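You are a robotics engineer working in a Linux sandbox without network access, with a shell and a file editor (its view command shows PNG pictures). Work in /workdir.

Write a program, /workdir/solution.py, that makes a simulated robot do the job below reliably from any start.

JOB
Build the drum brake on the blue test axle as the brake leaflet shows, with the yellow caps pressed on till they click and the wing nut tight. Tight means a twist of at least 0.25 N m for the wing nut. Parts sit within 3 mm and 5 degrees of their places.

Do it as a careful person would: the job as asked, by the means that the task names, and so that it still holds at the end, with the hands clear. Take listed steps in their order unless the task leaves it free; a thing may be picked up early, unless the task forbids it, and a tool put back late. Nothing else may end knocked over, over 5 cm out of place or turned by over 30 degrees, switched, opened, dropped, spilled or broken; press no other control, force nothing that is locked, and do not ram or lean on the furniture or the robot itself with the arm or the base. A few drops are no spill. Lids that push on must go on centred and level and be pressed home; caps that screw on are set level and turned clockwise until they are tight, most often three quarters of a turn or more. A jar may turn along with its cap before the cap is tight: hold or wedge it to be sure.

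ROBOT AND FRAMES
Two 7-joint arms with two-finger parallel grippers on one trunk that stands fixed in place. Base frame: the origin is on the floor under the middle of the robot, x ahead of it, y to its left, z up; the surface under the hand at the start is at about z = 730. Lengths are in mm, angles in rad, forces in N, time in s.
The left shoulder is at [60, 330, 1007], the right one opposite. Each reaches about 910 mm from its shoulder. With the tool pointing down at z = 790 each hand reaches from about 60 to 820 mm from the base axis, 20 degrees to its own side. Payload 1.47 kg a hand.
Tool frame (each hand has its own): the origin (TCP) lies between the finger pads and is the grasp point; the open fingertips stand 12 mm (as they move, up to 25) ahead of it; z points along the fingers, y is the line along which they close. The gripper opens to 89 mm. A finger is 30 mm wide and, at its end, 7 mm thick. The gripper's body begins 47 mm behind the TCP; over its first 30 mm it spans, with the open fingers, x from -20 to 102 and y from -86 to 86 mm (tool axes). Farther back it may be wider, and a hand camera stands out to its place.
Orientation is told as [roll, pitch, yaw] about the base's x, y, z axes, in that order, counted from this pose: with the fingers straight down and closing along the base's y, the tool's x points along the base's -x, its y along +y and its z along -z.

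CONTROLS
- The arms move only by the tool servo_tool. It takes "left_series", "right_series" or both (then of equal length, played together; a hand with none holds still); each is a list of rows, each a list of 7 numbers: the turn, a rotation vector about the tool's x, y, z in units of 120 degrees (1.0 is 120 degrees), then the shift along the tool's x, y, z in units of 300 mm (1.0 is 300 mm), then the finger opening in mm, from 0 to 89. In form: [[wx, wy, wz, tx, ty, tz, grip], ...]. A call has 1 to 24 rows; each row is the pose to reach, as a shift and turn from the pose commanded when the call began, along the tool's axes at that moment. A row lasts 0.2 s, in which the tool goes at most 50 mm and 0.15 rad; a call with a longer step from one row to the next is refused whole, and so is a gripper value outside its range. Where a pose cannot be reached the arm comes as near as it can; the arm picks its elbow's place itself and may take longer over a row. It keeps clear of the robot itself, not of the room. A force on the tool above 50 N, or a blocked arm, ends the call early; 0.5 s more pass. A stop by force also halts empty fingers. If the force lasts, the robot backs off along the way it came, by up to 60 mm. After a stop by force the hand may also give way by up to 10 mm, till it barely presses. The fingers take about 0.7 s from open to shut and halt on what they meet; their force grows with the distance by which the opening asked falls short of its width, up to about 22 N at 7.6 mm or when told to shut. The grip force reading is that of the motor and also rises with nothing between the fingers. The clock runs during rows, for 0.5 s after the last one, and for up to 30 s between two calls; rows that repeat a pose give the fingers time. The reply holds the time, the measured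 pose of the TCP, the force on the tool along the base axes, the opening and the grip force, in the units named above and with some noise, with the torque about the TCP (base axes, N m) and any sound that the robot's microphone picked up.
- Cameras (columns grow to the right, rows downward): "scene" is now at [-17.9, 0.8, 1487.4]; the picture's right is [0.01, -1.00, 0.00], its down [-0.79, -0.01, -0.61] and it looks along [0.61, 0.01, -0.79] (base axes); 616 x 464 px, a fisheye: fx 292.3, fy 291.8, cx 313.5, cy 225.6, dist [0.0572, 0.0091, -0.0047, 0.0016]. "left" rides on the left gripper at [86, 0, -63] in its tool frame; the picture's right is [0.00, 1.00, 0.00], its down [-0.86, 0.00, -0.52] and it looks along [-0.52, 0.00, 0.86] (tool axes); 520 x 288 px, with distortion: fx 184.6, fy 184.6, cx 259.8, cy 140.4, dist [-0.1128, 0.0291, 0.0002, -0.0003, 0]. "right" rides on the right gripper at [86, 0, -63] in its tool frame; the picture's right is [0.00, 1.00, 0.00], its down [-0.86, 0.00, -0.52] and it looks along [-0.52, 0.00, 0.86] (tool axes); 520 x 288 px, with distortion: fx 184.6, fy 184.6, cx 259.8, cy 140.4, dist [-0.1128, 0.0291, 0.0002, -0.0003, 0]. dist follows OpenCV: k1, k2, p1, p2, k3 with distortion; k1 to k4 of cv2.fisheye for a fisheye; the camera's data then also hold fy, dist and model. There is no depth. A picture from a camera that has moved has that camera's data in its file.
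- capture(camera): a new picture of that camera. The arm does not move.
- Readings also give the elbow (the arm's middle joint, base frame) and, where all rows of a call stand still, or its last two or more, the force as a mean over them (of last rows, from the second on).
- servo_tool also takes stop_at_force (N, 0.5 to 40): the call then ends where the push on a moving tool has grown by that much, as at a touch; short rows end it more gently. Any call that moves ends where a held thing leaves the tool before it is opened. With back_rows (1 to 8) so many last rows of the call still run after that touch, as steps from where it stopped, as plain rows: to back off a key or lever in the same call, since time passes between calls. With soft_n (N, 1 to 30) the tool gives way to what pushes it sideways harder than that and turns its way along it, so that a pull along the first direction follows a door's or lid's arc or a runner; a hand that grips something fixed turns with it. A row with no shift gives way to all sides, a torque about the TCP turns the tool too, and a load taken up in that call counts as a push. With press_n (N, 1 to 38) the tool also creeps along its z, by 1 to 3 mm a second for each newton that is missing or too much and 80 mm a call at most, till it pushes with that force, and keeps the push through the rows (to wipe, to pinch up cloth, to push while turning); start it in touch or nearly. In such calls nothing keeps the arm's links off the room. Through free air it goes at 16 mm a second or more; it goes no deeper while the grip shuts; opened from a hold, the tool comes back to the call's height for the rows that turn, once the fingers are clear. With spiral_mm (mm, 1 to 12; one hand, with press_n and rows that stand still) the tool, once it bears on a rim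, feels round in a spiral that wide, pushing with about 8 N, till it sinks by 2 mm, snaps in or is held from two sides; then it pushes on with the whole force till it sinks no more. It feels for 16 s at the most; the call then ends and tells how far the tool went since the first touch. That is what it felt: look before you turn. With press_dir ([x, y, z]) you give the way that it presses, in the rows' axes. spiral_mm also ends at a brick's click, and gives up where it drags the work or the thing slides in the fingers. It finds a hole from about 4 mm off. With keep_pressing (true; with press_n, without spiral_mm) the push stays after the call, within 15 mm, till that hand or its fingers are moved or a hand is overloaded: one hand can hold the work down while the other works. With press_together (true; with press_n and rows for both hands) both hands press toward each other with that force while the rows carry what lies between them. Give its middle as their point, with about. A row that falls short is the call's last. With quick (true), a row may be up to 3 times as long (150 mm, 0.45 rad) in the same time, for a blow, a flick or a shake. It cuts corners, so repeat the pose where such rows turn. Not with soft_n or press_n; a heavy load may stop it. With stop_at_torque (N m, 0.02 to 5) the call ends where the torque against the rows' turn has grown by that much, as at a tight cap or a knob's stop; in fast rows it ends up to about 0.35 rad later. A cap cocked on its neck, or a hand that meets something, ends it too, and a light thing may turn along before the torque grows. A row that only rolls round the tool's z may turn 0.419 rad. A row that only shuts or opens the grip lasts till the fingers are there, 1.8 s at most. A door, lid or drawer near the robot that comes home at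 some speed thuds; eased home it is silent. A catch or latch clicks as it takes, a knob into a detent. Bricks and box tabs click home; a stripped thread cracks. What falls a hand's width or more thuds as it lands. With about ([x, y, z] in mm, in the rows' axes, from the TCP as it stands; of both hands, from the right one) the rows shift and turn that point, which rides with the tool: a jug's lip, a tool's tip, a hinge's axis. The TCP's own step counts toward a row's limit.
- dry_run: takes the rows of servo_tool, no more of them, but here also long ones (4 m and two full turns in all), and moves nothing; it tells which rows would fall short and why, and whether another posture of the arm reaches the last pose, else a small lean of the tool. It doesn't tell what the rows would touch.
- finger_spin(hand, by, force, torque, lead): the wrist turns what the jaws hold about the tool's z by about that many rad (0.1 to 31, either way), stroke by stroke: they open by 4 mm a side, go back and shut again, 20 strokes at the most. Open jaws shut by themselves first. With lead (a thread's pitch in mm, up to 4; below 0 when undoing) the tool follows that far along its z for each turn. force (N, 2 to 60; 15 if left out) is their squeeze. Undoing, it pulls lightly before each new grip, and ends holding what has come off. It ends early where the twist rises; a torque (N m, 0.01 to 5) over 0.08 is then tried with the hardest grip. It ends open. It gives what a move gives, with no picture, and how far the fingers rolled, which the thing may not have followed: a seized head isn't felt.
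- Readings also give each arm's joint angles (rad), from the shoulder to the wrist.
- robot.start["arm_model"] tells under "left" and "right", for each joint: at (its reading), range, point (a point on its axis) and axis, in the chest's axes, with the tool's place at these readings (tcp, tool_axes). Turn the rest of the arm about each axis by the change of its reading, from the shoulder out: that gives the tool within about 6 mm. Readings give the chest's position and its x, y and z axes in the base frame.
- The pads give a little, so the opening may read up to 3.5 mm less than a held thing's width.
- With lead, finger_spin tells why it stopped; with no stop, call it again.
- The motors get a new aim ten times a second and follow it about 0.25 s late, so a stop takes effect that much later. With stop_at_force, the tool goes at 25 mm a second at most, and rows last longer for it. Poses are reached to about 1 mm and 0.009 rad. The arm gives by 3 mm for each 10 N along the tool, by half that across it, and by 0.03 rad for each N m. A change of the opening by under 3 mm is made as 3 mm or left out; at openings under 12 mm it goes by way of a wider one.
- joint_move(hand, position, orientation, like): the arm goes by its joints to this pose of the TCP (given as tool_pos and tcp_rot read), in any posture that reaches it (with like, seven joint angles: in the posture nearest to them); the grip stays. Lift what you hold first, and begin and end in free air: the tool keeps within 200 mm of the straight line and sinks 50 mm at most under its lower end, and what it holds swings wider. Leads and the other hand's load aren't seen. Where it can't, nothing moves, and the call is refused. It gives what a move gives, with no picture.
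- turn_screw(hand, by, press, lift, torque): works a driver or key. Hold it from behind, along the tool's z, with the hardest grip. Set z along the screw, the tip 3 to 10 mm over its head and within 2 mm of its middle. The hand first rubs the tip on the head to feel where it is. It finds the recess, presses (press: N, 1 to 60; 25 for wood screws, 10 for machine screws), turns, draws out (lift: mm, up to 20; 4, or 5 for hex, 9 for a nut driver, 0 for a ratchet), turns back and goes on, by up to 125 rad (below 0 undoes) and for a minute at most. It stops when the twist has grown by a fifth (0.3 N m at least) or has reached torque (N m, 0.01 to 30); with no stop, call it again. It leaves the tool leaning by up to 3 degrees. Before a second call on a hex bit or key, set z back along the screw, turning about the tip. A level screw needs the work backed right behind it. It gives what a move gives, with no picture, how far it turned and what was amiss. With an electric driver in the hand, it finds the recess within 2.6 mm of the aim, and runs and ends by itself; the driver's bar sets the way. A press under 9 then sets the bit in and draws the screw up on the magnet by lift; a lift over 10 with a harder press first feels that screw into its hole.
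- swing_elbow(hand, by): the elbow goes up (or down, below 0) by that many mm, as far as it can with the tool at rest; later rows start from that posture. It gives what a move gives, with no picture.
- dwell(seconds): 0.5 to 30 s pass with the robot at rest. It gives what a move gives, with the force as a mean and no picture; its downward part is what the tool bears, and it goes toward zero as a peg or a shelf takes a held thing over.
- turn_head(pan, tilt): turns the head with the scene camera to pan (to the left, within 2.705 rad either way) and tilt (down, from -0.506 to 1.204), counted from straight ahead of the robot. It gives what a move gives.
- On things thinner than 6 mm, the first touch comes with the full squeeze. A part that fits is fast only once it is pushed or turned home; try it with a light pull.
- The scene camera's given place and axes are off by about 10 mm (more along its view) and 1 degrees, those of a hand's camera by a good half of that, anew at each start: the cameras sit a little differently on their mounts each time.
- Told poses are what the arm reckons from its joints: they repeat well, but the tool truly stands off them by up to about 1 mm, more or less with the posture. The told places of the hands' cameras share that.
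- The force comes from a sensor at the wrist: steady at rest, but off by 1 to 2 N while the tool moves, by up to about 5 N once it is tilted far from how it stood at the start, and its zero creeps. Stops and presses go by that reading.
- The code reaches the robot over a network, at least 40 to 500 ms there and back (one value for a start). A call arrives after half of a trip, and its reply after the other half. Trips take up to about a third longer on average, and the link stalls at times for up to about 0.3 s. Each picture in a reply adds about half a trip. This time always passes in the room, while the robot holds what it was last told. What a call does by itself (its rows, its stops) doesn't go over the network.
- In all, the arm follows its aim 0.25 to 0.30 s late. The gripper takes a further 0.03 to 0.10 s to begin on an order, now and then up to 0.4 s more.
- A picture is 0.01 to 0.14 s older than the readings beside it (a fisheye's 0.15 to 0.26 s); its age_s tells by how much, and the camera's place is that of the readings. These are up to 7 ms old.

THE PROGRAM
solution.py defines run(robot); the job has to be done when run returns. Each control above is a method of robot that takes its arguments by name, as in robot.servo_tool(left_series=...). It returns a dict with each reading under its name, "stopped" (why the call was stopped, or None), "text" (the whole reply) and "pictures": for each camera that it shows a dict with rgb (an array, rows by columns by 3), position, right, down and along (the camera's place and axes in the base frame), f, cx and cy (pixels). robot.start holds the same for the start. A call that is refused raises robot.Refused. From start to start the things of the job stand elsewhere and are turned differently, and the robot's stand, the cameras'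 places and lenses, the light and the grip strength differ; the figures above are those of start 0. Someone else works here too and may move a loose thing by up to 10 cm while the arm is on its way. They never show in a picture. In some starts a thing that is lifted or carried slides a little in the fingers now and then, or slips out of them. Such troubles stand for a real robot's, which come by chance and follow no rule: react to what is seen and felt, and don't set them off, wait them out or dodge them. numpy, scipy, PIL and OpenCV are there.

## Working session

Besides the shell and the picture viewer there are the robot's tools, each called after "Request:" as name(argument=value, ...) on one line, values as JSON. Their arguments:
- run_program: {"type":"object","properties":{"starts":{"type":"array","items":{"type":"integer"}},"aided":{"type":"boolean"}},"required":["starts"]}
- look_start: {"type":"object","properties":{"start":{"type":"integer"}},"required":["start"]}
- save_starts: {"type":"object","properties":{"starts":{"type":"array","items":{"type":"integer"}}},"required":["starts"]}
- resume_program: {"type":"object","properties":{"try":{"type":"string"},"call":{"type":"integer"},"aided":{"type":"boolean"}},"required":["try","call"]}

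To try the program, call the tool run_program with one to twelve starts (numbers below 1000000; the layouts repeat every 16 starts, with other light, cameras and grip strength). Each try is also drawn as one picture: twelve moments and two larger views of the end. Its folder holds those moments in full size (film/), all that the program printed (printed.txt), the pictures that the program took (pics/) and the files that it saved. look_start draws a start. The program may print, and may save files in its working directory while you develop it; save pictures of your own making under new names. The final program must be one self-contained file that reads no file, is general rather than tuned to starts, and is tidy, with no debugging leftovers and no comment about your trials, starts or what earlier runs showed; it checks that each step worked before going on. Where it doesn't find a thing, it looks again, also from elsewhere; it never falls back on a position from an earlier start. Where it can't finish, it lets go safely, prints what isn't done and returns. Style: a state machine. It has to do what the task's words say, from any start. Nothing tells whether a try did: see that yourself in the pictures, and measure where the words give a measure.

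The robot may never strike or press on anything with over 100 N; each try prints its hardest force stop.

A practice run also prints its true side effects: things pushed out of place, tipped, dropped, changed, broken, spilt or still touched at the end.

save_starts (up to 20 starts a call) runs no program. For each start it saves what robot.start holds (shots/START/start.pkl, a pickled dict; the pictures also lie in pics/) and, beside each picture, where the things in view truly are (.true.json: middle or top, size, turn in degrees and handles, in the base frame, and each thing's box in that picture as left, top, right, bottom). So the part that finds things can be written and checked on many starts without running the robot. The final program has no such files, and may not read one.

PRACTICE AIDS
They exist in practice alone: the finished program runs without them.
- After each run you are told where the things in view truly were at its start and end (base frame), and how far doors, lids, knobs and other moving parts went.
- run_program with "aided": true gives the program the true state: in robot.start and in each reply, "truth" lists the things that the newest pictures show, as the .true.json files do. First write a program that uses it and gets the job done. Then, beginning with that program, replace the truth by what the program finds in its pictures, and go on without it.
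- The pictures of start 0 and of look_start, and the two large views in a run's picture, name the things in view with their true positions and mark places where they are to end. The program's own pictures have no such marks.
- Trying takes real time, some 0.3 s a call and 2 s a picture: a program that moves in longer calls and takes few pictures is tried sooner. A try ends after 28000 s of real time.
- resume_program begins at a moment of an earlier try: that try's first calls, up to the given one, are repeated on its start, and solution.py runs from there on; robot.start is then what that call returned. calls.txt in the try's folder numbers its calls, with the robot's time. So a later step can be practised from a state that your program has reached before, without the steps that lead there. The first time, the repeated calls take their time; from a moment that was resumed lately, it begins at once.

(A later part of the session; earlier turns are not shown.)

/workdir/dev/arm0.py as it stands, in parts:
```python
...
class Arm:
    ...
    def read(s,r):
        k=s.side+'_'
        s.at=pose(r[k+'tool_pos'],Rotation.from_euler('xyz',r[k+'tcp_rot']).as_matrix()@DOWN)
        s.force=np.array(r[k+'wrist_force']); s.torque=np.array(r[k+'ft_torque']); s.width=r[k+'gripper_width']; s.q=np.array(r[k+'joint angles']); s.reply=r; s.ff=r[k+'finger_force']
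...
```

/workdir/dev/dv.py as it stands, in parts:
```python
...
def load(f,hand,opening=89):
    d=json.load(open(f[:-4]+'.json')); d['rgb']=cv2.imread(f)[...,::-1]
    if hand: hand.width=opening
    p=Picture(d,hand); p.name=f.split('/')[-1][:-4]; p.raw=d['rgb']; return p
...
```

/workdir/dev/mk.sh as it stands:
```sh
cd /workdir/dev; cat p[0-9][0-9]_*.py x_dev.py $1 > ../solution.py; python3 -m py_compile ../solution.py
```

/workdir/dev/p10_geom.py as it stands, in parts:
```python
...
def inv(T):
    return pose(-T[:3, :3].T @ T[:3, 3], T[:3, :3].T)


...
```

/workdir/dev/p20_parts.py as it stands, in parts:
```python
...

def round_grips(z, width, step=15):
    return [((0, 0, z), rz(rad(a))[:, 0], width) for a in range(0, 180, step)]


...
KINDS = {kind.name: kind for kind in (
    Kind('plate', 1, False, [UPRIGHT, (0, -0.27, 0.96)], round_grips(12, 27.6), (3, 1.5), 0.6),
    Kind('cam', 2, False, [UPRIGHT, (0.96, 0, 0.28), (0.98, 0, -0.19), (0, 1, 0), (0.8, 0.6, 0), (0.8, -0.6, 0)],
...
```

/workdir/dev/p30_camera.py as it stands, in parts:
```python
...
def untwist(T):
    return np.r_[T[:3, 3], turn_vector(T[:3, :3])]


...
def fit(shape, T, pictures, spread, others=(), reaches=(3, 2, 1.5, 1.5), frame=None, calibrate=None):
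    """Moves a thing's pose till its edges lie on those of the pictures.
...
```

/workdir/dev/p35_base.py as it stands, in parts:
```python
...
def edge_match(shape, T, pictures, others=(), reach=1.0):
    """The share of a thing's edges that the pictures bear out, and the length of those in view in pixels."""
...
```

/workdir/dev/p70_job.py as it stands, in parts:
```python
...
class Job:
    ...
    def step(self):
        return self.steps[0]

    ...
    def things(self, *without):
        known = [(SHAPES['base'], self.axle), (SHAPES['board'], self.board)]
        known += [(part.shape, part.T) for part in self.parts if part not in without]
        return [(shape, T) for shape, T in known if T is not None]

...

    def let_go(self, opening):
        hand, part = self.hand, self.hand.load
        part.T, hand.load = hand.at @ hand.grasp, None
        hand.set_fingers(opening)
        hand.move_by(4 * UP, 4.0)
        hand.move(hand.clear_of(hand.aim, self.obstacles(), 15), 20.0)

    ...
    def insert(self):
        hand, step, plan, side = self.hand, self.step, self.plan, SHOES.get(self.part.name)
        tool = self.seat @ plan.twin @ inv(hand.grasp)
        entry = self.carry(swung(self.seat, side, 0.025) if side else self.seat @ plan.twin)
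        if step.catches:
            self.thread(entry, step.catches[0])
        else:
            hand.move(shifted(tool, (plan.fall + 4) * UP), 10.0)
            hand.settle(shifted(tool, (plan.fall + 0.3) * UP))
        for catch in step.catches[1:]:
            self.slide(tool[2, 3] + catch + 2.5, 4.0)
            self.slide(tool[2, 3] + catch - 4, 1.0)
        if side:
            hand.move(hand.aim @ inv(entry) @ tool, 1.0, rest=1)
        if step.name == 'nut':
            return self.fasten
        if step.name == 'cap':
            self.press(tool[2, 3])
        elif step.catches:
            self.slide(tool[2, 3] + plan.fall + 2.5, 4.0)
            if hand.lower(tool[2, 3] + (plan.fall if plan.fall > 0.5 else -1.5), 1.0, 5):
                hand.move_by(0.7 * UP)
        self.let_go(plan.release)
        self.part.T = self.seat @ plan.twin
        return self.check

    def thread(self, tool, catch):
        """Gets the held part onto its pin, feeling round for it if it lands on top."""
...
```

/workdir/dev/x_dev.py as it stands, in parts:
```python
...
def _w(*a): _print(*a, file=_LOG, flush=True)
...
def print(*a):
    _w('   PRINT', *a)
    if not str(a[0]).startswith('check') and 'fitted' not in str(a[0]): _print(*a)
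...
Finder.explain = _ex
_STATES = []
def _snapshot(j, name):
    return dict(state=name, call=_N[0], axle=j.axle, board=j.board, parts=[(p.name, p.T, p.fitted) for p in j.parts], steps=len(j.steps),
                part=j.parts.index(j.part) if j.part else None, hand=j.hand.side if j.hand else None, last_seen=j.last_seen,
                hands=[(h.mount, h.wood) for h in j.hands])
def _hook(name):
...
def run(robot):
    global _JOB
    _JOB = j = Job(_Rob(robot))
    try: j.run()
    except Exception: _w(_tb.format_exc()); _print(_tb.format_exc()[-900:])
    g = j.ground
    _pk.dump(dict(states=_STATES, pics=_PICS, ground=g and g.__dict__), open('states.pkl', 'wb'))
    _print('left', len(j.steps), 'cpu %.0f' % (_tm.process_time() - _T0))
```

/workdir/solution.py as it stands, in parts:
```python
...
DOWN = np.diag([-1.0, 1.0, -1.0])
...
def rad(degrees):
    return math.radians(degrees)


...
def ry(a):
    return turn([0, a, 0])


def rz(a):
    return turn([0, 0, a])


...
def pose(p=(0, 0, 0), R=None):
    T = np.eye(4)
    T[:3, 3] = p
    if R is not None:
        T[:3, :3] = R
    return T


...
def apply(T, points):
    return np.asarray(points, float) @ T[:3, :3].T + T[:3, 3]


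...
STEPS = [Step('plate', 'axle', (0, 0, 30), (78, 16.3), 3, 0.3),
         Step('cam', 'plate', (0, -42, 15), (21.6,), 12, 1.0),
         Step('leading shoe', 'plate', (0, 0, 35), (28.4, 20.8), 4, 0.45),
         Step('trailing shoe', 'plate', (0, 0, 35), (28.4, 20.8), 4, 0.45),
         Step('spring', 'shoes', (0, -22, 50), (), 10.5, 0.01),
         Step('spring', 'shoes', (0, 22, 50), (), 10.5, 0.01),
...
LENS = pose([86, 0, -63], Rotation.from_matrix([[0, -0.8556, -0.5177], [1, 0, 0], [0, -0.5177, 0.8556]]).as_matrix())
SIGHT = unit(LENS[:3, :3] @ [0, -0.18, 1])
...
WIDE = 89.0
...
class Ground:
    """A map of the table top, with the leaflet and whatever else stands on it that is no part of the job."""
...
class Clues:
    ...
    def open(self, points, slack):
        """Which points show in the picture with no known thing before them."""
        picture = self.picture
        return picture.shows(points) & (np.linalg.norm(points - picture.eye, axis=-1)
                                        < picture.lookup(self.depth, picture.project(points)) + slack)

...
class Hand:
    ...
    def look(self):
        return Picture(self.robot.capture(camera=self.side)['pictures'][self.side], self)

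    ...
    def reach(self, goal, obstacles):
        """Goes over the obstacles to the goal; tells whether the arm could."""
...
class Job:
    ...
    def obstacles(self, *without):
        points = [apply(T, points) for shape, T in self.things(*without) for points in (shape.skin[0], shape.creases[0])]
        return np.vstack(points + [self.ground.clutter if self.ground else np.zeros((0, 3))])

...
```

```bash
cd /workdir/runs/023_start96; sed -n '/^CHOOSE/,$p' trace.txt | cut -c1-250
```

```text
CHOOSE #103 t120 cpu101 
INSPECT #103 t120 cpu101 plate
     pic 108 left
     pic 111 left
     pic 114 left
     near plate score 42470 match 0.78 moved 2.2 [355.3 270.9 729.7][ 0.  -0.  96.8]
DECIDE #114 t168 cpu102 plate
     plan left cost 0.41 w 27.6 open 41.6 37.6 fall 0.0 tool [ 0.   0.  33.9][   0.    0. -150.] goal None
MEASURE_SEAT #114 t168 cpu103 plate
     pic 118 left
     pic 121 left
     pic 124 left
     axle [459.7  50.  730.4][  0.   -0.  -89.8] seat [ 0.  0. 30.][0. 0. 0.]
PICK #125 t182 cpu103 plate
     pic 129 left
     pic 132 left
     pic 135 left
     held w 26.9 grasp err [-0.31  0.    0.49  0.    0.   -0.  ]
INSERT #146 t210 cpu104 plate
     #148 {} 24 [-33.8 -16.  151.5] F [ 0.   0.  -2.5] M [-20. -10.  10.] w 26.9  
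     #149 {} 6 [  0.1  -0.4 151.5] F [ 0.1 -0.1 -2.8] M [30. 10.  0.] w 26.9  
     #150 {'stop_at_force': 6} 3 [ -0.1  -0.5 145.9] F [ 0.1  0.  -2.5] M [ 0. 20.  0.] w 26.9  
     #151 {} 3 [ -0.1  -0.5 144.3] F [ 0.2  0.1 -2.4] M [ 0. 20. 10.] w 26.9  
     #152 {} 3 [  0.7  -0.3 144.8] F [ 0.   0.2 -2.5] M [-30.   0.  10.] w 26.9  
     #153 {} 3 [  0.7  -0.3 144.8] F [ 0.1  0.1 -2.5] M [-20.  10.  20.] w 26.9  
     #154 {} 3 [ -0.3   0.4 143.8] F [ 0.1  0.  -2.6] M [10. 10. 10.] w 26.9  
     #155 {'stop_at_force': 3.5} 10 [ -0.6   0.2 137.2] F [0.1 0.  0. ] M [ 0. 10.  0.] w 26.9  
     #156 {'stop_at_force': 7} 15 [ 0.   0.1 82.2] F [ 0.3 -0.2 -0.1] M [-40. -10. -10.] w 26.1  
     #157 {'stop_at_force': 7} 8 [-0.3  0.5 76.9] F [-0.7  0.8  2.2] M [-130.   10.  -10.] w 26.1  
     #158 {'stop_at_force': 7} 4 [-0.6  0.3 74.5] F [ 0.2 -0.1  0.3] M [-70.  40.  40.] w 26.1 stopped in row 3 (left hand): the force  
     #159 {} 1 [-0.4  0.2 76.4] F [-0.1  0.   0.3] M [  0.   0. -10.] w 26.1  
     #160 {'stop_at_force': 7} 4 [-0.3  0.3 74.6] F [ 0.7 -0.5 -0.7] M [-80.  60.   0.] w 26.1 stopped in row 3 (left hand): the force  
     #161 {} 1 [-0.4  0.3 76.1] F [-1.4 -0.5 -1.8] M [10. 70.  0.] w 26.1  
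     #162 {'stop_at_force': 7} 4 [-0.5 -0.  74.6] F [-0.5 -0.6 -1.1] M [20. 60. 20.] w 26.1 stopped in row 3 (left hand): the force  
     #163 {} 1 [-0.2  0.2 76.5] F [-1.2  1.4 -0.7] M [60. 40. 10.] w 26.1  
     #164 {'stop_at_force': 7} 4 [-0.2  0.1 74.5] F [ 0.3  0.3 -1.6] M [20. 90. 20.] w 26.1 stopped in row 3 (left hand): the force  
     #165 {} 1 [-0.1  0.1 76.9] F [ 0.1  0.  -0.3] M [-10.  20. -20.] w 26.1  
   PRINT insert: the part sticks
RECOVER #165 t241 cpu104 plate
GIVE_UP #165 t241 cpu104 plate
   PRINT not done: plate, cam, leading shoe, trailing shoe, spring, spring, link, cap, cap, sleeve, drum, washer, nut
FINISH #165 t241 cpu104 plate
```

```bash
cd /workdir/runs/023_start96; ls film; sed -n 146,170p calls.txt; grep -n "plate" -i ../014*96*/printed.txt | head -20; sed -n 1,200p ../../dev/ex7.py
```

```text
00_0s.png
01_15s.png
02_29s.png
03_50s.png
04_60s.png
05_84s.png
06_97s.png
07_115s.png
08_158s.png
09_188s.png
10_215s.png
11_249s.png
146 209.6 s servo_tool
147 209.9 s dry_run
148 215.4 s servo_tool
149 217.3 s servo_tool
150 218.6 s servo_tool
151 220.0 s servo_tool
152 221.3 s servo_tool
153 222.6 s servo_tool
154 223.9 s servo_tool
155 226.6 s servo_tool
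156 230.3 s servo_tool
157 232.7 s servo_tool
158 234.0 s servo_tool
159 234.9 s servo_tool
160 236.1 s servo_tool
161 237.1 s servo_tool
162 238.3 s servo_tool
163 239.2 s servo_tool
164 240.5 s servo_tool
165 241.4 s servo_tool
166 241.7 s dry_run
167 247.3 s servo_tool
168 248.5 s servo_tool
2:plate at       [355.5 270.8 764.4] F [-0.1 -0.1  0.2] M [ 0.01 -0.01  0.  ] w 44.5 0.1  
12:   truth backing plate [460.0, 39.0, 779.0] -90.0 0 [760.0, 798.0]
13:   truth link plate [523.0, -154.0, 749.0] -91.0 0 [748.0, 751.0]
74:   truth link plate [501.0, 51.0, 788.0] -90.0 0 [787.0, 790.0]
def run(robot):
    L=Arm(robot,'left'); R=Arm(robot,'right')
    R.go(tool([330,-380,1000],0))
    # plate
    G=tool([0,0,9.5+tip(27.6)],90)
    pick(L,at(355.4,270.5,730,96.75),G,45,name='plate')
    T=B@at(0,0,113,0)@G; L.travel(T,z=T[2,3]+20); print(L.settle(T)); L.snap()
    lower(L,15); L.snap(); lower(L,45); lower(L,12);  lower(L,12)
    release(L,40,'plate',up=90)
    L.travel(tool([300,380,1000],0))
    R.look(B[:3,3]+[0,0,35],0); R.look(B[:3,3]+[0,0,35],-90,0)
    # cam
    G=tool([0,0,30+tip(7.4)],-90)
    pick(R,at(375.07,115.83,730,74.63),G,30,name='cam')
    T=B@at(0,-42.2,42,0)@tool([0,0,30+tip(7.4)],90); R.travel(T,z=930); print(R.settle(T)); R.snap()
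    lower(R,12); lower(R,20)
    release(R,20,'cam',up=90)
    R.look(B[:3,3]+[0,0,35],0); R.look(B[:3,3]+[0,0,35],-90,0)
    # shoes
    for name,Tp,sx,yaw in (('leading',at(343.4,-51.87,730,180.31),1,90),('trailing',at(362.46,-178.63,730,-5.1),-1,-90)):
        G=tool([sx*51.3,0,11+tip(8)],yaw)
        pick(R,Tp,G,25,name=name)
        sw=pose([sx*13,42,0],rz(sx*rad(2)))@pose([-sx*13,-42,0])
        T=B@at(0,0,73,0)@sw@G; R.travel(T,z=930); print(R.settle(T)); R.snap()
        lower(R,12); lower(R,25)
        T=B@at(0,0,0,0)@G; T[2,3]=R.aim[2,3]+1; R.settle(T); R.say('swung')
        release(R,16,name,up=90)
        R.look(B[:3,3]+[0,0,45],0); R.look(B[:3,3]+[0,0,45],-90,0); R.look(B[:3,3]+[0,0,45],-20,-15)
    def views():
        R.look(B[:3,3]+[0,0,55],0); R.look(B[:3,3]+[0,0,55],-90,0); R.look(B[:3,3]+[0,0,55],-20,-15)
    # spring 1: end to end
    G=tool([0,0,-3.5+tip(79)],90)
    pick(R,at(451.52,-276.37,744.9,-153.31+180),tool([0,0,-3.5+tip(79)],-90),89,name='spring')
    T=B@at(0,22,66.3,0)@G; R.travel(shifted(T,[0,0,6]),z=930); print(R.settle(shifted(T,[0,0,3]))); R.snap()
    lower(R,3); release(R,86,'spring',up=70); views()
    # spring 2: across, off centre
    G=tool([22.5,0,-3.5+tip(11)],0)
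    pick(R,at(528,171,735,45+180),G,24,name='spring')
    T=B@at(0,-22,66.3,0)@G; R.travel(shifted(T,[0,0,6]),z=930); print(R.settle(shifted(T,[0,0,3]))); R.snap()
    lower(R,3); release(R,15,'spring',up=70); views()
    # link
    G=tool([0,0,-1+tip(17)],0)
    pick(R,at(523.04,-154.29,748,-90.69),G,30,name='link')
    T=B@at(0,42,72,0)@G; R.travel(T,z=930); print(R.settle(T)); R.snap()
    lower(R,8.5); release(R,24,'link',up=70); views()
    quiet()
```

View /workdir/runs/023_start96/film.png

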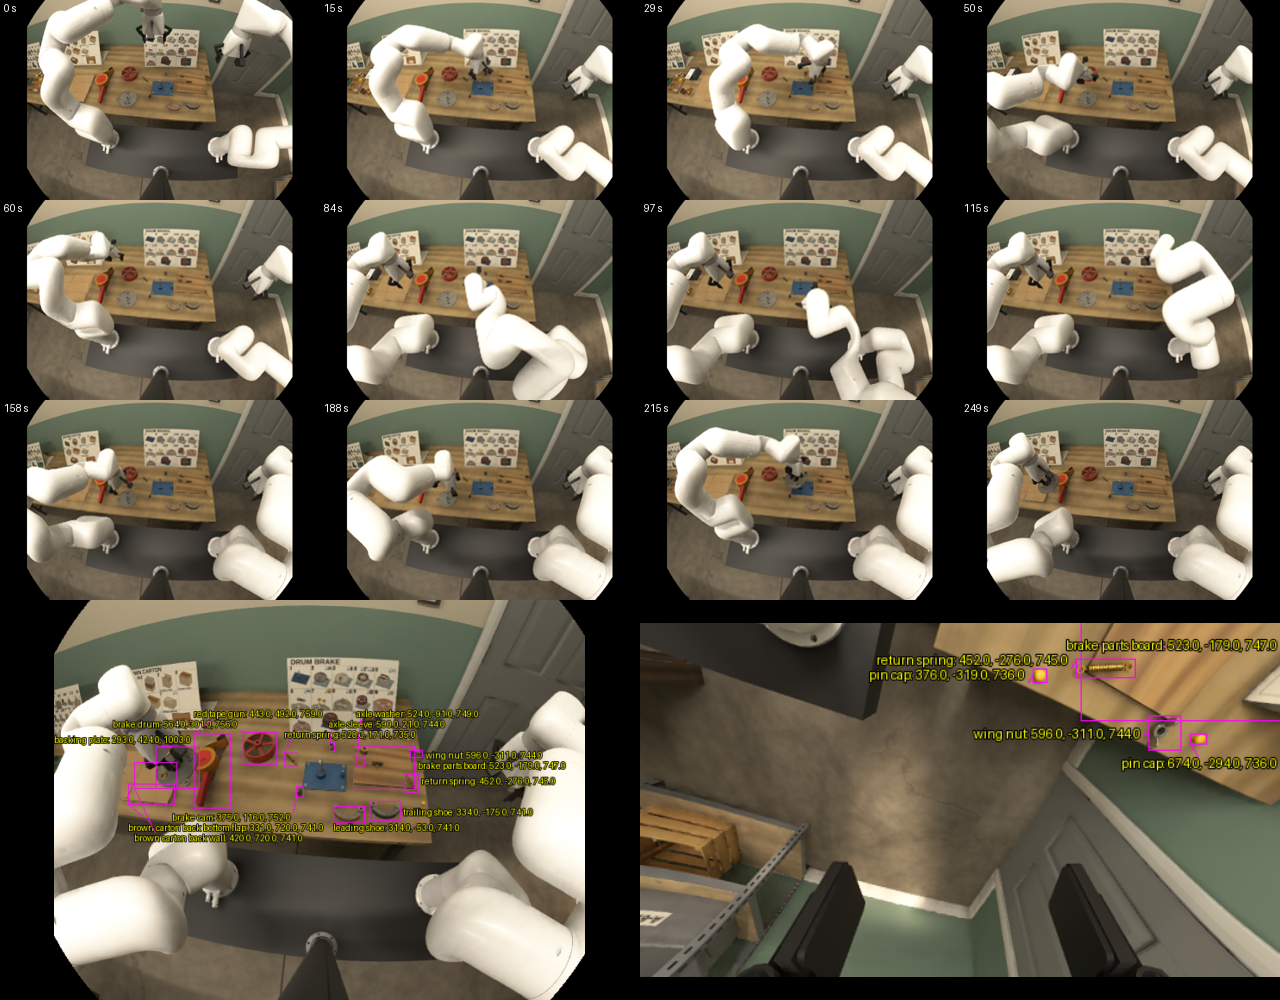

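```bash
cd /workdir/dev; cat > res.py <<'E'
# res.py TRY CALL [state] [extra.py]: builds solution.py so that it goes on from a snapshot of that try
import sys,pickle,zlib,base64,glob,os
run=glob.glob('/workdir/runs/%s*'%sys.argv[1])[0]; call=int(sys.argv[2])
d=pickle.load(open(run+'/states.pkl','rb'))
c=[s for s in d['states'] if s['call']<=call and s['state']==(sys.argv[3] if len(sys.argv)>3 else 'choose')][-1]
print(c['state'],c['call'],c['steps'])
g=d['ground']; g={k:v for k,v in g.items() if k not in('bare','redness')}
blob=base64.b64encode(zlib.compress(pickle.dumps(dict(snap=c,ground=g,call=call)),9)).decode()
open('x_resume.py','w').write('\nimport zlib as _z, base64 as _b\n_RESUME = _pk.loads(_z.decompress(_b.b64decode(%r)))\n'%blob+(open(sys.argv[4]).read() if len(sys.argv)>4 else ''))
os.system('sh mk.sh x_resume.py')
E
python3 - <<'E'
s=open('/workdir/dev/x_dev.py').read()
s=s.replace("hands=[(h.mount, h.wood) for h in j.hands])","hands=[(h.mount, h.wood, h.first_joints) for h in j.hands])")
s=s.replace("""    try: j.run()
""","""    if _RESUME:
        c = _RESUME['snap']; _N[0] = _RESUME['call']; j.axle, j.board, j.last_seen = c['axle'], c['board'], c['last_seen']
        for p, (_, T, f) in zip(j.parts, c['parts']): p.T, p.fitted = T, f
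        j.steps = STEPS[len(STEPS) - c['steps']:]; j.part = None if c['part'] is None else j.parts[c['part']]
        j.hand = c['hand'] and j.hands[c['hand'] == 'right']
        for h, v in zip(j.hands, c['hands']):
            h.mount, h.wood = v[:2]
            if len(v) > 2: h.first_joints = v[2]
        j.ground = Ground.__new__(Ground); j.ground.__dict__.update(_RESUME['ground'])
        j.find_base = (lambda: _EXTRA(j)) if _EXTRA else getattr(j, c['state'])
    try: j.run()
""")
s=s.replace("_STATES = []","_STATES = []; _RESUME = _EXTRA = None")
open('/workdir/dev/x_dev.py','w').write(s)
E
cat > e1.py <<'E'
def _EXTRA(j):
    L,R=j.hands; L.look(); R.opening=WIDE
    tgt=apply(j.axle,(78,0,42))
    for yaw in (rad(90),rad(60)):
        Rm=rz(yaw)@ry(-0.6)@DOWN
        T=pose(tgt-Rm@(LENS[:3,3]+190*SIGHT),Rm)
        _w(R.reach(T,j.obstacles())); R.look()
E
python3 res.py 023 164 choose e1.py
```

```text
choose 103 13
```

Request:
resume_program(try="023_start96", call=164)

```text
start 96: the program ran to its end; ended at 252 s after 8 calls; force stops 0; side effects: brake plate is still touched; picture: runs/024_start96/film.png
truly, at the start (base frame, mm): backing plate middle [354.0, 282.0, 749.0], turned 97.0 degrees; brake cam middle [375.0, 116.0, 752.0], turned 75.0 degrees; leading shoe middle [314.0, -53.0, 741.0], turned -180.0 degrees; trailing shoe middle [334.0, -175.0, 741.0], turned -5.0 degrees; return spring middle [528.0, 171.0, 735.0], turned 45.0 degrees; return spring middle [452.0, -276.0, 745.0], turned -153.0 degrees; link plate middle [523.0, -154.0, 749.0], turned -91.0 degrees; axle sleeve middle [590.0, 21.0, 744.0], turned 95.0 degrees; brake drum middle [564.0, 301.0, 756.0], turned -96.0 degrees; axle washer middle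 [524.0, -91.0, 749.0], turned -91.0 degrees; pin cap middle [674.0, -294.0, 736.0], turned -129.0 degrees; pin cap middle [376.0, -319.0, 736.0], turned 67.0 degrees; wing nut middle [596.0, -311.0, 744.0], turned 92.0 degrees; brake leaflet middle [769.0, -9.0, 863.0], turned -86.0 degrees; brake parts board middle [523.0, -179.0, 747.0], turned -91.0 degrees
truly, at the end (base frame, mm): backing plate middle [461.0, 40.0, 791.0], turned -83.0 degrees; brake cam middle [375.0, 116.0, 752.0], turned 75.0 degrees; leading shoe middle [314.0, -53.0, 741.0], turned -180.0 degrees; return spring middle [528.0, 171.0, 735.0], turned 45.0 degrees; link plate middle [523.0, -154.0, 749.0], turned -91.0 degrees; axle sleeve middle [590.0, 21.0, 744.0], turned 95.0 degrees; brake drum middle [564.0, 301.0, 756.0], turned -96.0 degrees; axle washer middle [524.0, -91.0, 749.0], turned -91.0 degrees; brake parts board middle [523.0, -179.0, 747.0], turned -91.0 degrees; brake leaflet middle [769.0, -9.0, 863.0], turned -86.0 degrees
truly, parts that move: brown carton right bottom flap turns from 90 (shut) to 0 (open) degrees: -0 at the start, -0 to -0 on the way, -0 at the end; brown carton right wall turns from 90 (shut) to 0 (open) degrees: 2 at the start, 2 to 2 on the way, 2 at the end; brown carton right top flap turns from 90 (shut) to 0 (open) degrees: -0 at the start, -0 to -0 on the way, -0 at the end
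left 13 cpu 0
```

```bash
cd /workdir/runs/024_start96; ls pics; cat trace.txt | head; sed -n 1,12p ../014*96*/printed.txt; cd /workdir/dev; cat mont.py; python3 mont.py /workdir/pics/m.png 2 1.4 $(ls ../runs/024_start96/pics/*left.png | tail -1) $(ls ../runs/024_start96/pics/*right.png | tail -2) $(ls ../runs/023_start96/pics/*left.png | tail -1)
```

```text
191_left.json
191_left.png
196_right.json
196_right.png
199_right.json
199_right.png
     pic 165 left
True
     pic 169 right
True
     pic 172 right
settle [0.1  0.3  0.01]
plate at       [355.5 270.8 764.4] F [-0.1 -0.1  0.2] M [ 0.01 -0.01  0.  ] w 44.5 0.1  
gripped        [355.8 269.9 764.6] F [-1.7  0.2  2.9] M [0.13 0.03 0.07] w 28.1 27.8  
lifted         [355.7 269.8 794. ] F [ 0.  -0.1 -2.6] M [ 0.01 -0.02  0.  ] w 28.1 28.5  
[-0.05  0.26  0.21]
lowered        [459.6  50.  861.9] F [ 0.   0.1 -2.4] M [-0.02  0.    0.  ] w 28.1 27.9  
lowered        [459.8  50.3 817. ] F [ 0.  -0.1 -2.5] M [ 0.01 -0.01  0.  ] w 28.1 28.0  
lowered        [459.7  50.4 804.9] F [-1.1  0.1 -2.3] M [0.02 0.   0.01] w 28.1 27.6  
lowered        [459.8  50.  794.5] F [-0.2  0.1 -2.5] M [-0.01 -0.01  0.01] w 28.1 27.9 stopped in row 4 (left hand): the force on the tool changed by as much 
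released       [459.8  50.  794.4] F [-0.2  0.2  0. ] M [-0.03 -0.03  0.  ] w 39.8 0.1  
up             [459.1  50.2 884.2] F [-0.1  0.1 -0.2] M [-0.01 -0.01  0.  ] w 39.8 0.1  
   truth backing plate [460.0, 39.0, 779.0] -90.0 0 [760.0, 798.0]
import sys, cv2, numpy as np
out=sys.argv[1]; cols=int(sys.argv[2]); sc=float(sys.argv[3]); fs=sys.argv[4:]
ims=[]
for f in fs:
    im=cv2.imread(f); im=cv2.resize(im,None,fx=sc,fy=sc,interpolation=cv2.INTER_CUBIC if sc>1 else cv2.INTER_AREA)
    cv2.putText(im,f.split('/')[-1][:-4],(4,14),0,0.45,(0,255,0),1)
    ims.append(im)
H=max(i.shape[0] for i in ims); W=max(i.shape[1] for i in ims)
rows=(len(ims)+cols-1)//cols
g=np.zeros((rows*H,cols*W,3),np.uint8)
for k,i in enumerate(ims): g[k//cols*H:k//cols*H+i.shape[0],k%cols*W:k%cols*W+i.shape[1]]=i
cv2.imwrite(out,g)
```

View /workdir/pics/m.png

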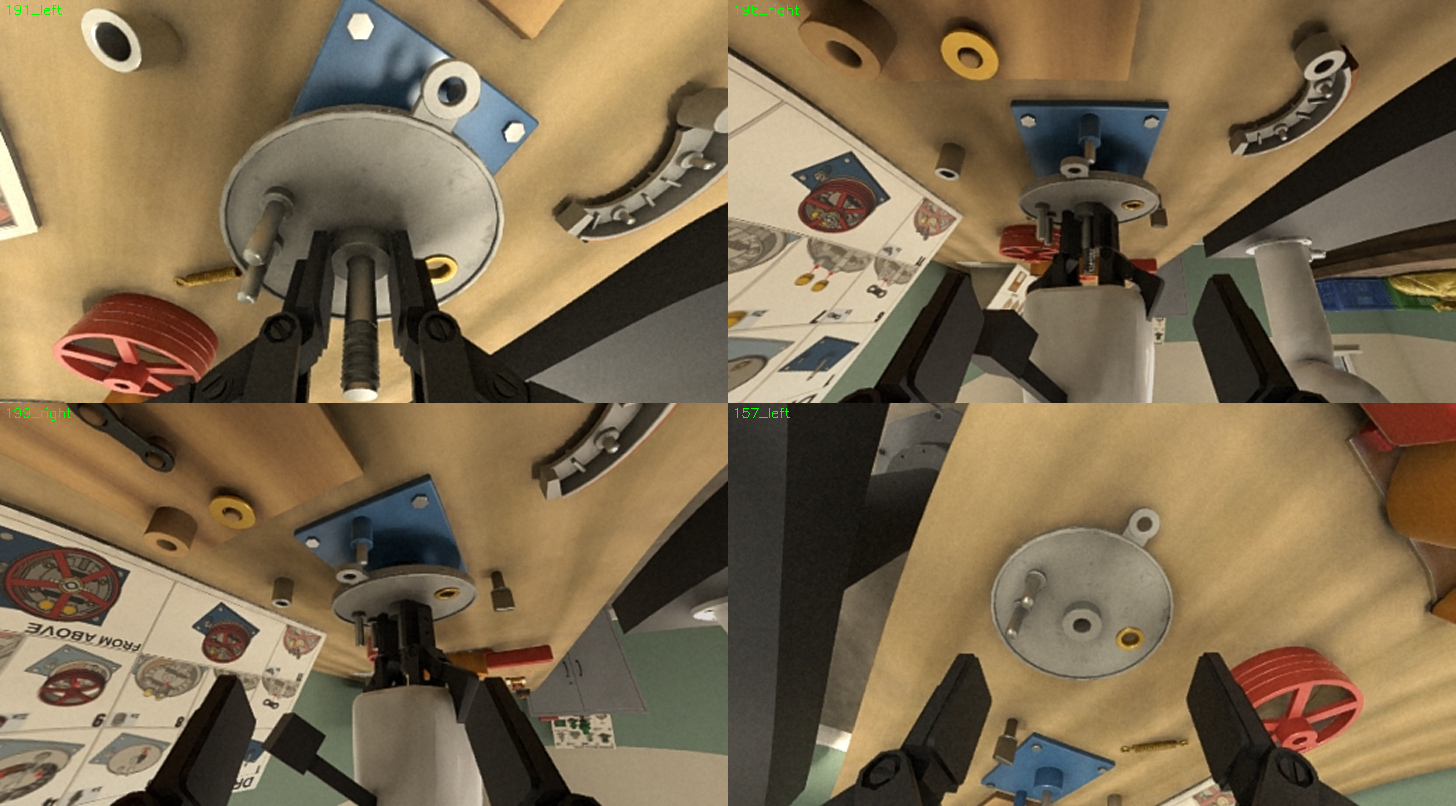

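```bash
cd /workdir/dev
python3 - <<'E'
s=open('p20_parts.py').read()
s=s.replace('''def round_grips(z, width, step=15):
    return [((0, 0, z), rz(rad(a))[:, 0], width) for a in range(0, 180, step)]''','''def round_grips(z, width, step=15, first=0.0):
    return [((0, 0, z), rz(rad(a))[:, 0], width) for a in np.arange(first, 180, step)]''')
s=s.replace("round_grips(12, 27.6), (3, 1.5)","round_grips(12, 27.6, 45, 22.5), (3, 1.5)")
open('p20_parts.py','w').write(s)
s=open('p70_job.py').read()
s=s.replace('''    def let_go(self, opening):''','''    def feel_grasp(self):
        """Looks whether the held part has slid or turned in the fingers, and if so takes that into account."""
        hand = self.hand
        kind, views, others = hand.load.kind, [hand.look()], self.things()
        held = hand.at @ hand.grasp
        frame = pose(apply(held, self.plan.grasp.centre), hand.at[:3, :3])
        T = fit(kind.shape, held, views, [2, 0.3, 2, 0.01, 0.1, 0.1 if kind.name in ('plate', 'drum') else 0.01], others, (4, 3, 2, 1.5, 1.2, 1.2), frame)
        print('check held', kind.name, np.round(edge_match(kind.shape, held, views, others), 2), np.round(edge_match(kind.shape, T, views, others), 2),
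              untwist(inv(frame) @ T @ inv(held) @ frame).round(3))

    def let_go(self, opening):''')
s=s.replace('''        if step.catches:
            self.thread(entry, step.catches[0])''','''        self.feel_grasp()
        if step.catches:
            self.thread(entry, step.catches[0])''')
open('p70_job.py','w').write(s)
E
python3 res.py 023 103
```

```text
choose 103 13
```

Request:
resume_program(try="023_start96", call=103)

```text
start 96: the program ran to its end; ended at 1675 s after 1047 calls; force stops 0; side effects: none; picture: runs/025_start96/film.png
truly, at the start (base frame, mm): backing plate middle [354.0, 282.0, 749.0], turned 97.0 degrees; brake cam middle [375.0, 116.0, 752.0], turned 75.0 degrees; leading shoe middle [314.0, -53.0, 741.0], turned -180.0 degrees; trailing shoe middle [334.0, -175.0, 741.0], turned -5.0 degrees; return spring middle [528.0, 171.0, 735.0], turned 45.0 degrees; return spring middle [452.0, -276.0, 745.0], turned -153.0 degrees; link plate middle [523.0, -154.0, 749.0], turned -91.0 degrees; axle sleeve middle [590.0, 21.0, 744.0], turned 95.0 degrees; brake drum middle [564.0, 301.0, 756.0], turned -96.0 degrees; axle washer middle [524.0, -91.0, 749.0], turned -91.0 degrees; pin cap middle [674.0, -294.0, 736.0], turned -129.0 degrees; pin cap middle [376.0, -319.0, 736.0], turned 67.0 degrees; wing nut middle [596.0, -311.0, 744.0], turned 92.0 degrees; brake leaflet middle [769.0, -9.0, 863.0], turned -86.0 degrees; brake parts board middle [523.0, -179.0, 747.0], turned -91.0 degrees
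truly, at the end (base frame, mm): backing plate middle [460.0, 40.0, 779.0], turned -89.0 degrees; brake cam middle [418.0, 50.0, 767.0], turned 90.0 degrees; leading shoe middle [462.0, 20.0, 776.0], turned -89.0 degrees; trailing shoe middle [461.0, 80.0, 776.0], turned -90.0 degrees; return spring middle [439.0, 49.0, 784.0], turned 90.0 degrees; return spring middle [482.0, 51.0, 780.0], turned -89.0 degrees; link plate middle [502.0, 51.0, 788.0], turned -90.0 degrees; brake drum middle [460.0, 51.0, 796.0], turned -162.0 degrees; axle washer middle [460.0, 51.0, 823.0], turned -76.0 degrees; pin cap middle [502.0, 64.0, 796.0], turned -83.0 degrees; pin cap middle [502.0, 38.0, 796.0], turned 112.0 degrees; wing nut middle [460.0, 50.0, 837.0], turned -125.0 degrees; red tape gun middle [443.0, 492.0, 759.0], turned 5.0 degrees; brown carton back bottom flap middle [331.0, 720.0, 741.0], turned to 0.0 degrees (shut 90.0, open 0.0); brown carton back wall middle [420.0, 720.0, 741.0], turned to 178.0 degrees (shut 90.0, open 0.0); brake parts board middle [523.0, -179.0, 747.0], turned -91.0 degrees
truly, parts that move: brown carton right bottom flap turns from 90 (shut) to 0 (open) degrees: -0 at the start, -0 to -0 on the way, -0 at the end; brown carton right wall turns from 90 (shut) to 0 (open) degrees: 2 at the start, 2 to 2 on the way, 2 at the end; brown carton right top flap turns from 90 (shut) to 0 (open) degrees: -0 at the start, -0 to -0 on the way, -0 at the end; brown carton back bottom flap turns from 90 (shut) to 0 (open) degrees: 0 at the start, 0 to 0 on the way, 0 at the end; brown carton back wall turns from 90 (shut) to 0 (open) degrees: 178 at the start, 178 to 178 on the way, 178 at the end; brown carton back top flap turns from 90 (shut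) to 0 (open) degrees: 0 at the start, 0 to 0 on the way, 0 at the end
pick: the fingers stopped at 64.7 mm
pick: the fingers stopped at 64.7 mm
wing nut tightened to 0.51 N m
left 0 cpu 97
```

```bash
cd /workdir/runs/025_start96; grep -v "^     pic\|^     #\|^CHOOSE\|^DECIDE\|^MEASURE\|^INSPECT" trace.txt | cut -c1-190
```

```text
     near plate score 42268 match 0.77 moved 2.1 [354.9 271.4 729.7][ 0.   0.  96.7]
     plan left cost 0.42 w 27.6 open 41.6 37.6 fall 0.0 tool [ 0.   0.  33.9][  0.    0.  112.5] goal None
     axle [459.7  50.9 729.8][ -0.  -0. -90.] seat [ 0.  0. 30.][0. 0. 0.]
PICK #125 t155 cpu4 plate
     held w 26.1 grasp err [-0.68 -0.   -0.39 -0.   -0.    0.  ]
INSERT #147 t185 cpu5 plate
   PRINT check held plate [   0.53 2284.33] [   0.79 2265.37] [-0.47  0.73  0.18 -0.01  0.   -0.01]
CHECK #163 t214 cpu5 plate
     near plate score 37362 match 0.84 moved 1.2 [460.   50.3 761. ][ -0.   -0.  -89.7]
   PRINT check plate: score 37362 match 0.84 off 1.2 [-0.22 -0.33  0.89  0.    0.    0.01]
   PRINT plate fitted [-0.05 -0.23  0.01 -0.   -0.    0.  ]
     near cam score 1501 match 0.63 moved 0.9 [375.  116.3 732. ][ 0.   0.  74.8]
     plan left cost 0.04 w 7.6 open 21.6 17.6 fall 0.0 tool [ 0.   0.  54.9][ 0.  0. 90.] goal None
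     axle [460.1  49.5 731.2][ -0.   -0.  -90.1] seat [ -0.  -42.4  15. ][ 0.  -0.   0.3]
PICK #192 t254 cpu10 cam
     held w 8.2 grasp err [0.55 0.   0.18 0.   0.   0.  ]
INSERT #209 t273 cpu10 cam
   PRINT check held cam [ 0.52 26.25] [ 0.77 23.97] [ 0.47  0.01  0.99 -0.    0.07  0.  ]
CHECK #224 t294 cpu10 cam
     near cam score 432 match 0.62 moved 3.1 [417.6  48.9 742.8][ 0.   0.  89.8]
   PRINT check cam: score 432 match 0.62 off 3.1 [-0.5  -0.05 -3.01 -0.   -0.   -0.  ]
   PRINT cam fitted [0. 0. 0. 0. 0. 0.]
     near leading shoe score 11950 match 0.72 moved 1.3 [344.  -52.  731.4][   0.    -0.  -179.6]
     plan left cost 0.60 w 9.7 open 23.7 15.7 fall 0.3 tool [50.1  0.  39.9][  0.   0. -90.] goal None
     axle [459.9  49.2 731.1][ -0.   -0.  -90.1] seat [-0.4 -0.2 35. ][ 0.  -0.   0.5]
PICK #253 t335 cpu15 leading shoe
     held w 10.1 grasp err [0.01 0.   0.99 0.   0.   0.  ]
INSERT #276 t363 cpu15 leading shoe
   PRINT check held leading shoe [  0.49 965.21] [  0.74 961.35] [ 0.31 -0.01 -0.49  0.    0.01 -0.02]
CHECK #293 t392 cpu16 leading shoe
     near leading shoe score 5298 match 0.75 moved 1.4 [459.6  49.8 767. ][  0.   -0.  -88.3]
   PRINT check leading shoe: score 5298 match 0.75 off 1.4 [-0.14 -0.49  0.64  0.    0.    0.02]
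   PRINT leading shoe fitted [ 0.02 -0.23  0.   -0.   -0.    0.01]
     near trailing shoe score 12869 match 0.80 moved 0.7 [ 363.  -179.2  730.7][ 0.   0.  -5.1]
     plan right cost 0.80 w 9.7 open 23.7 15.7 fall 0.4 tool [-50.1   0.   39.9][  0.   0. -90.] goal None
     axle [460.2  49.4 730.2][ -0.   -0.  -89.9] seat [-0.4 -0.2 35. ][ 0.  -0.   0.4]
PICK #323 t438 cpu21 trailing shoe
     held w 10.1 grasp err [ 0.43  0.   -0.04  0.    0.    0.  ]
INSERT #343 t462 cpu21 trailing shoe
   PRINT check held trailing shoe [   0.39 1106.76] [   0.73 1102.34] [ 0.06 -0.11 -0.15  0.   -0.    0.03]
CHECK #357 t486 cpu22 trailing shoe
     near trailing shoe score 3131 match 0.68 moved 2.6 [459.1  49.9 767.8][  0.    0.  -90.1]
   PRINT check trailing shoe: score 3131 match 0.68 off 2.6 [ 0.2  -0.59  2.42 -0.    0.   -0.01]
   PRINT trailing shoe fitted [-1.1  -0.39 -0.    0.   -0.   -0.03]
     near spring score 2842 match 0.78 moved 2.2 [527.6 171.1 735.5][ 0.   0.  45.2]
     plan left cost 1.47 w 79 open 89.0 89.0 fall 8.9 tool [ 0.   0.  13.9][ 0.  0. 90.] goal None
     axle [459.3  50.1 729.9][ -0.   -0.  -89.7] seat [ -0.3 -22.4  50. ][0.  0.  0.3]
PICK #387 t531 cpu29 spring
   PRINT pick: the fingers stopped at 64.7 mm
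RECOVER #404 t554 cpu29 spring
     near spring score 2714 match 0.77 moved 8.8 [534.5 175.2 735.7][ 0.   0.  46.6]
     plan left cost 1.47 w 79 open 89.0 89.0 fall 8.9 tool [ 0.   0.  13.9][ 0.  0. 90.] goal None
     axle [459.4  50.1 730.2][ -0.   -0.  -89.7] seat [ -0.2 -22.4  50. ][0.  0.  0.1]
PICK #425 t583 cpu34 spring
   PRINT pick: the fingers stopped at 64.7 mm
RECOVER #446 t610 cpu34 spring
     near spring score 2796 match 0.78 moved 4.3 [532.8 171.7 735.2][ 0.   0.  45.6]
     plan left cost 1.47 w 79 open 89.0 89.0 fall 8.9 tool [ 0.   0.  13.9][ 0.  0. 90.] goal None
     axle [459.4  50.3 730.1][ -0.   -0.  -89.6] seat [ -0.2 -22.4  50. ][0.  0.  0.1]
PICK #467 t639 cpu39 spring
     held w 79.2 grasp err [ 0.07 -0.   -0.49  0.    0.    0.  ]
INSERT #488 t667 cpu39 spring
   PRINT check held spring [  0.47 326.88] [  0.75 338.62] [ 0.1  -0.13  0.95  0.    0.04  0.  ]
CHECK #497 t678 cpu40 spring
     near spring score 1814 match 0.77 moved 11.2 [438.   50.5 786.3][ 9.8 -6.8 92. ]
   PRINT check spring: score 1814 match 0.77 off 11.2 [-0.37 -0.91  6.2   0.17 -0.12  0.04]
   PRINT spring fitted [0. 0. 0. 0. 0. 0.]
     near spring score 2329 match 0.71 moved 1.2 [ 451.8 -276.6  745.6][  -0.    -0.  -153.4]
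     plan right cost 1.40 w 79 open 89.0 89.0 fall 8.9 tool [ 0.   0.  13.9][ 0.  0. 90.] goal None
     axle [460.3  50.  730.3][ -0.  -0. -90.] seat [ 0.2 21.7 50. ][0.  0.  0.3]
PICK #528 t728 cpu47 spring
     held w 79.2 grasp err [-0.06  0.04 -0.41  0.    0.   -0.  ]
INSERT #548 t754 cpu47 spring
   PRINT check held spring [  0.61 365.24] [  0.7  364.24] [-0.95  0.14  0.41 -0.01 -0.01  0.  ]
CHECK #557 t767 cpu48 spring
     near spring score 1571 match 0.78 moved 1.5 [481.   50.9 779.2][ -0.    0.  -89.1]
   PRINT check spring: score 1571 match 0.78 off 1.5 [-0.58 -0.66 -0.89 -0.    0.    0.01]
   PRINT spring fitted [0. 0. 0. 0. 0. 0.]
     near link score 1638 match 0.66 moved 2.2 [ 523.4 -154.6  748.7][ 0.  -0.  89.1]
     plan right cost 0.59 w 43 open 57 53 fall 0.0 tool [ 0.  0. 24.][ 0.  0. 90.] goal None
     axle [459.7  49.7 729.7][ -0.   -0.  -89.7] seat [ 0.1 41.6 57. ][-0.  -0.  -0.2]
PICK #589 t816 cpu53 link
     held w 42.9 grasp err [-0.56  0.   -0.44  0.    0.    0.  ]
INSERT #612 t843 cpu53 link
   PRINT check held link [  0.51 423.15] [  0.65 421.68] [-1.48 -0.11  0.65  0.   -0.02 -0.  ]
CHECK #624 t860 cpu53 link
     near link score 667 match 0.59 moved 1.6 [501.2  51.6 788. ][ 0.   0.  90.7]
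   PRINT check link: score 667 match 0.59 off 1.6 [ 1.14  0.34  0.95 -0.   -0.    0.01]
   PRINT link fitted [0. 0. 0. 0. 0. 0.]
     near cap score 880 match 0.71 moved 0.8 [ 376.4 -318.9  730.8][-0.  0.  0.]
     plan right cost 0.02 w 14.6 open 28.6 24.6 fall 0.0 tool [ 0.   0.  27.6][   0.    0. -135.] goal None
     axle [460.1  50.1 730.1][ -0.   -0.  -89.9] seat [13.2 41.5 60. ][-0.  -0.  -0.1]
PICK #657 t914 cpu59 cap
     held w 14.8 grasp err [ 0.01  0.09  0.49  0.   -0.   -0.  ]
INSERT #680 t942 cpu60 cap
   PRINT check held cap [  0.67 114.65] [  0.7  114.26] [-0.64  0.16  0.59 -0.   -0.02  0.  ]
CHECK #695 t968 cpu60 cap
     near cap score 537 match 0.59 moved 2.5 [502.5  40.1 790.6][ 0.  0. -0.]
   PRINT check cap: score 537 match 0.59 off 2.5 [ 2.18  1.28  0.23  0.   -0.   -0.79]
   PRINT cap fitted [0. 0. 0. 0. 0. 0.]
     near cap score 930 match 0.77 moved 2.1 [ 674.5 -293.9  731.2][-0.   0.   0.1]
     plan right cost 0.01 w 14.6 open 28.6 24.6 fall 0.0 tool [ 0.   0.  27.6][ 0.  0. 45.] goal None
     dry: right hand would fall short: row 12 (row 12: joint 1 at its end (1 is at the shoulder); short by 29.0 mm and 0.052 rad; another posture of the arm reaches the last pose)
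     axle [460.3  50.7 730. ][ -0.   -0.  -89.4] seat [-13.1  41.5  60. ][-0. -0.  0.]
PICK #728 t1018 cpu66 cap
     held w 14.8 grasp err [-0.15  0.   -0.79 -0.    0.   -0.  ]
INSERT #751 t1046 cpu67 cap
   PRINT check held cap [  0.2 112.4] [  0.59 111.83] [ 0.05  0.07  1.55  0.    0.04 -0.  ]
CHECK #770 t1078 cpu67 cap
     near cap score 507 match 0.53 moved 2.0 [501.8  64.8 792.3][-0.  0.  0.]
   PRINT check cap: score 507 match 0.53 off 2.0 [ 0.33  0.04  2.02  0.   -0.   -0.79]
   PRINT cap fitted [0. 0. 0. 0. 0. 0.]
     near sleeve score 1363 match 0.65 moved 2.8 [590.4  22.2 731.5][ -0.    0.  -28.5]
     plan left cost 0.01 w 21.8 open 35.8 31.8 fall 0.0 tool [ 0.   0.  43.1][ 0.  0. 70.] goal None
     axle [459.8  51.3 729.9][ -0.   -0.  -89.8] seat [-0.  0. 46.][0. 0. 0.]
PICK #802 t1136 cpu76 sleeve
     held w 21.8 grasp err [ 0.14 -0.05 -0.25 -0.   -0.   -0.  ]
INSERT #825 t1163 cpu76 sleeve
   PRINT check held sleeve [  0.74 183.36] [  0.92 184.27] [-0.84  0.54  0.79 -0.    0.01 -0.  ]
CHECK #840 t1186 cpu77 sleeve
     near sleeve score 434 match 0.69 moved 2.5 [459.8  51.1 778.8][-0.   0.  -0.1]
   PRINT check sleeve: score 434 match 0.69 off 2.5 [-0.11 -0.2   2.45  0.   -0.    0.52]
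   PRINT sleeve fitted [0. 0. 0. 0. 0. 0.]
     near drum score 19423 match 0.72 moved 1.1 [563.5 301.5 731. ][ 0.   0.  48.4]
     plan left cost 0.07 w 29.8 open 43.8 39.8 fall 0.0 tool [ 0.   0.  65.8][  0.   0. 180.] goal None
     axle [459.7  50.8 730.6][ -0.   -0.  -89.9] seat [-0.  0. 40.][0. 0. 0.]
PICK #868 t1227 cpu82 drum
     held w 29.6 grasp err [-0.24 -0.08  0.53 -0.   -0.   -0.  ]
INSERT #891 t1254 cpu83 drum
   PRINT check held drum [   0.48 1925.94] [   0.78 1886.49] [-0.71 -0.6  -0.38  0.01  0.    0.01]
CHECK #908 t1280 cpu83 drum
     near drum score 17668 match 0.76 moved 1.1 [459.6  51.6 771.1][ -0.    0.  -18.3]
   PRINT check drum: score 17668 match 0.76 off 1.1 [-0.38  0.54  0.42  0.    0.   -0.01]
   PRINT drum fitted [0. 0. 0. 0. 0. 0.]
     near washer score 2008 match 0.75 moved 2.6 [524.5 -90.9 749.3][-0.   0.   0.1]
     plan right cost 0.12 w 29.6 open 43.6 39.6 fall 0.8 tool [ 0.   0.  23.8][   0.    0. -150.] goal None
     axle [460.3  51.2 731.3][ -0.   -0.  -89.9] seat [ 0.  0. 92.][0. 0. 0.]
PICK #938 t1329 cpu90 washer
     held w 30.0 grasp err [-0.13 -0.    0.35 -0.    0.   -0.  ]
INSERT #957 t1350 cpu90 washer
   PRINT check held washer [  0.78 250.93] [  0.82 248.1 ] [-0.4   0.24  0.4   0.    0.02  0.  ]
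CHECK #984 t1388 cpu90 washer
     near washer score 1105 match 0.80 moved 2.3 [459.9  52.7 821.5][ -0.    0.  -14.4]
   PRINT check washer: score 1105 match 0.80 off 2.3 [ 0.29  1.5  -1.7   0.   -0.   -0.51]
   PRINT washer fitted [0. 0. 0. 0. 0. 0.]
     near nut score 2107 match 0.62 moved 3.5 [ 596.1 -310.5  732.3][-0.  -0.  92.8]
     plan right cost 0.41 w 22.8 open 31.8 32.8 fall 0.0 tool [ 0.  0. 28.][0. 0. 0.] goal None
     axle [459.8  50.9 731.6][ -0.   -0.  -90.2] seat [ -0.   0. 105.][0. 0. 0.]
PICK #1017 t1440 cpu94 nut
     held w 23.0 grasp err [ 0.38 -0.04  0.2  -0.   -0.   -0.01]
INSERT #1041 t1473 cpu94 nut
   PRINT check held nut [  0.46 424.96] [  0.72 435.19] [-0.24  0.55 -0.61  0.01 -0.06  0.  ]
FASTEN #1051 t1491 cpu95 nut
   PRINT wing nut tightened to 0.51 N m
CHECK #1137 t1653 cpu95 nut
     near nut score 875 match 0.58 moved 32.7 [459.8  51.  826.2][ 0.3  3.7 58.8]
   PRINT check nut: score 875 match 0.58 off 32.7 [  0.03  -0.49 -10.22  -0.05   0.05   1.81]
   PRINT nut fitted [0. 0. 0. 0. 0. 0.]
FINISH #1148 t1670 cpu97 nut
```

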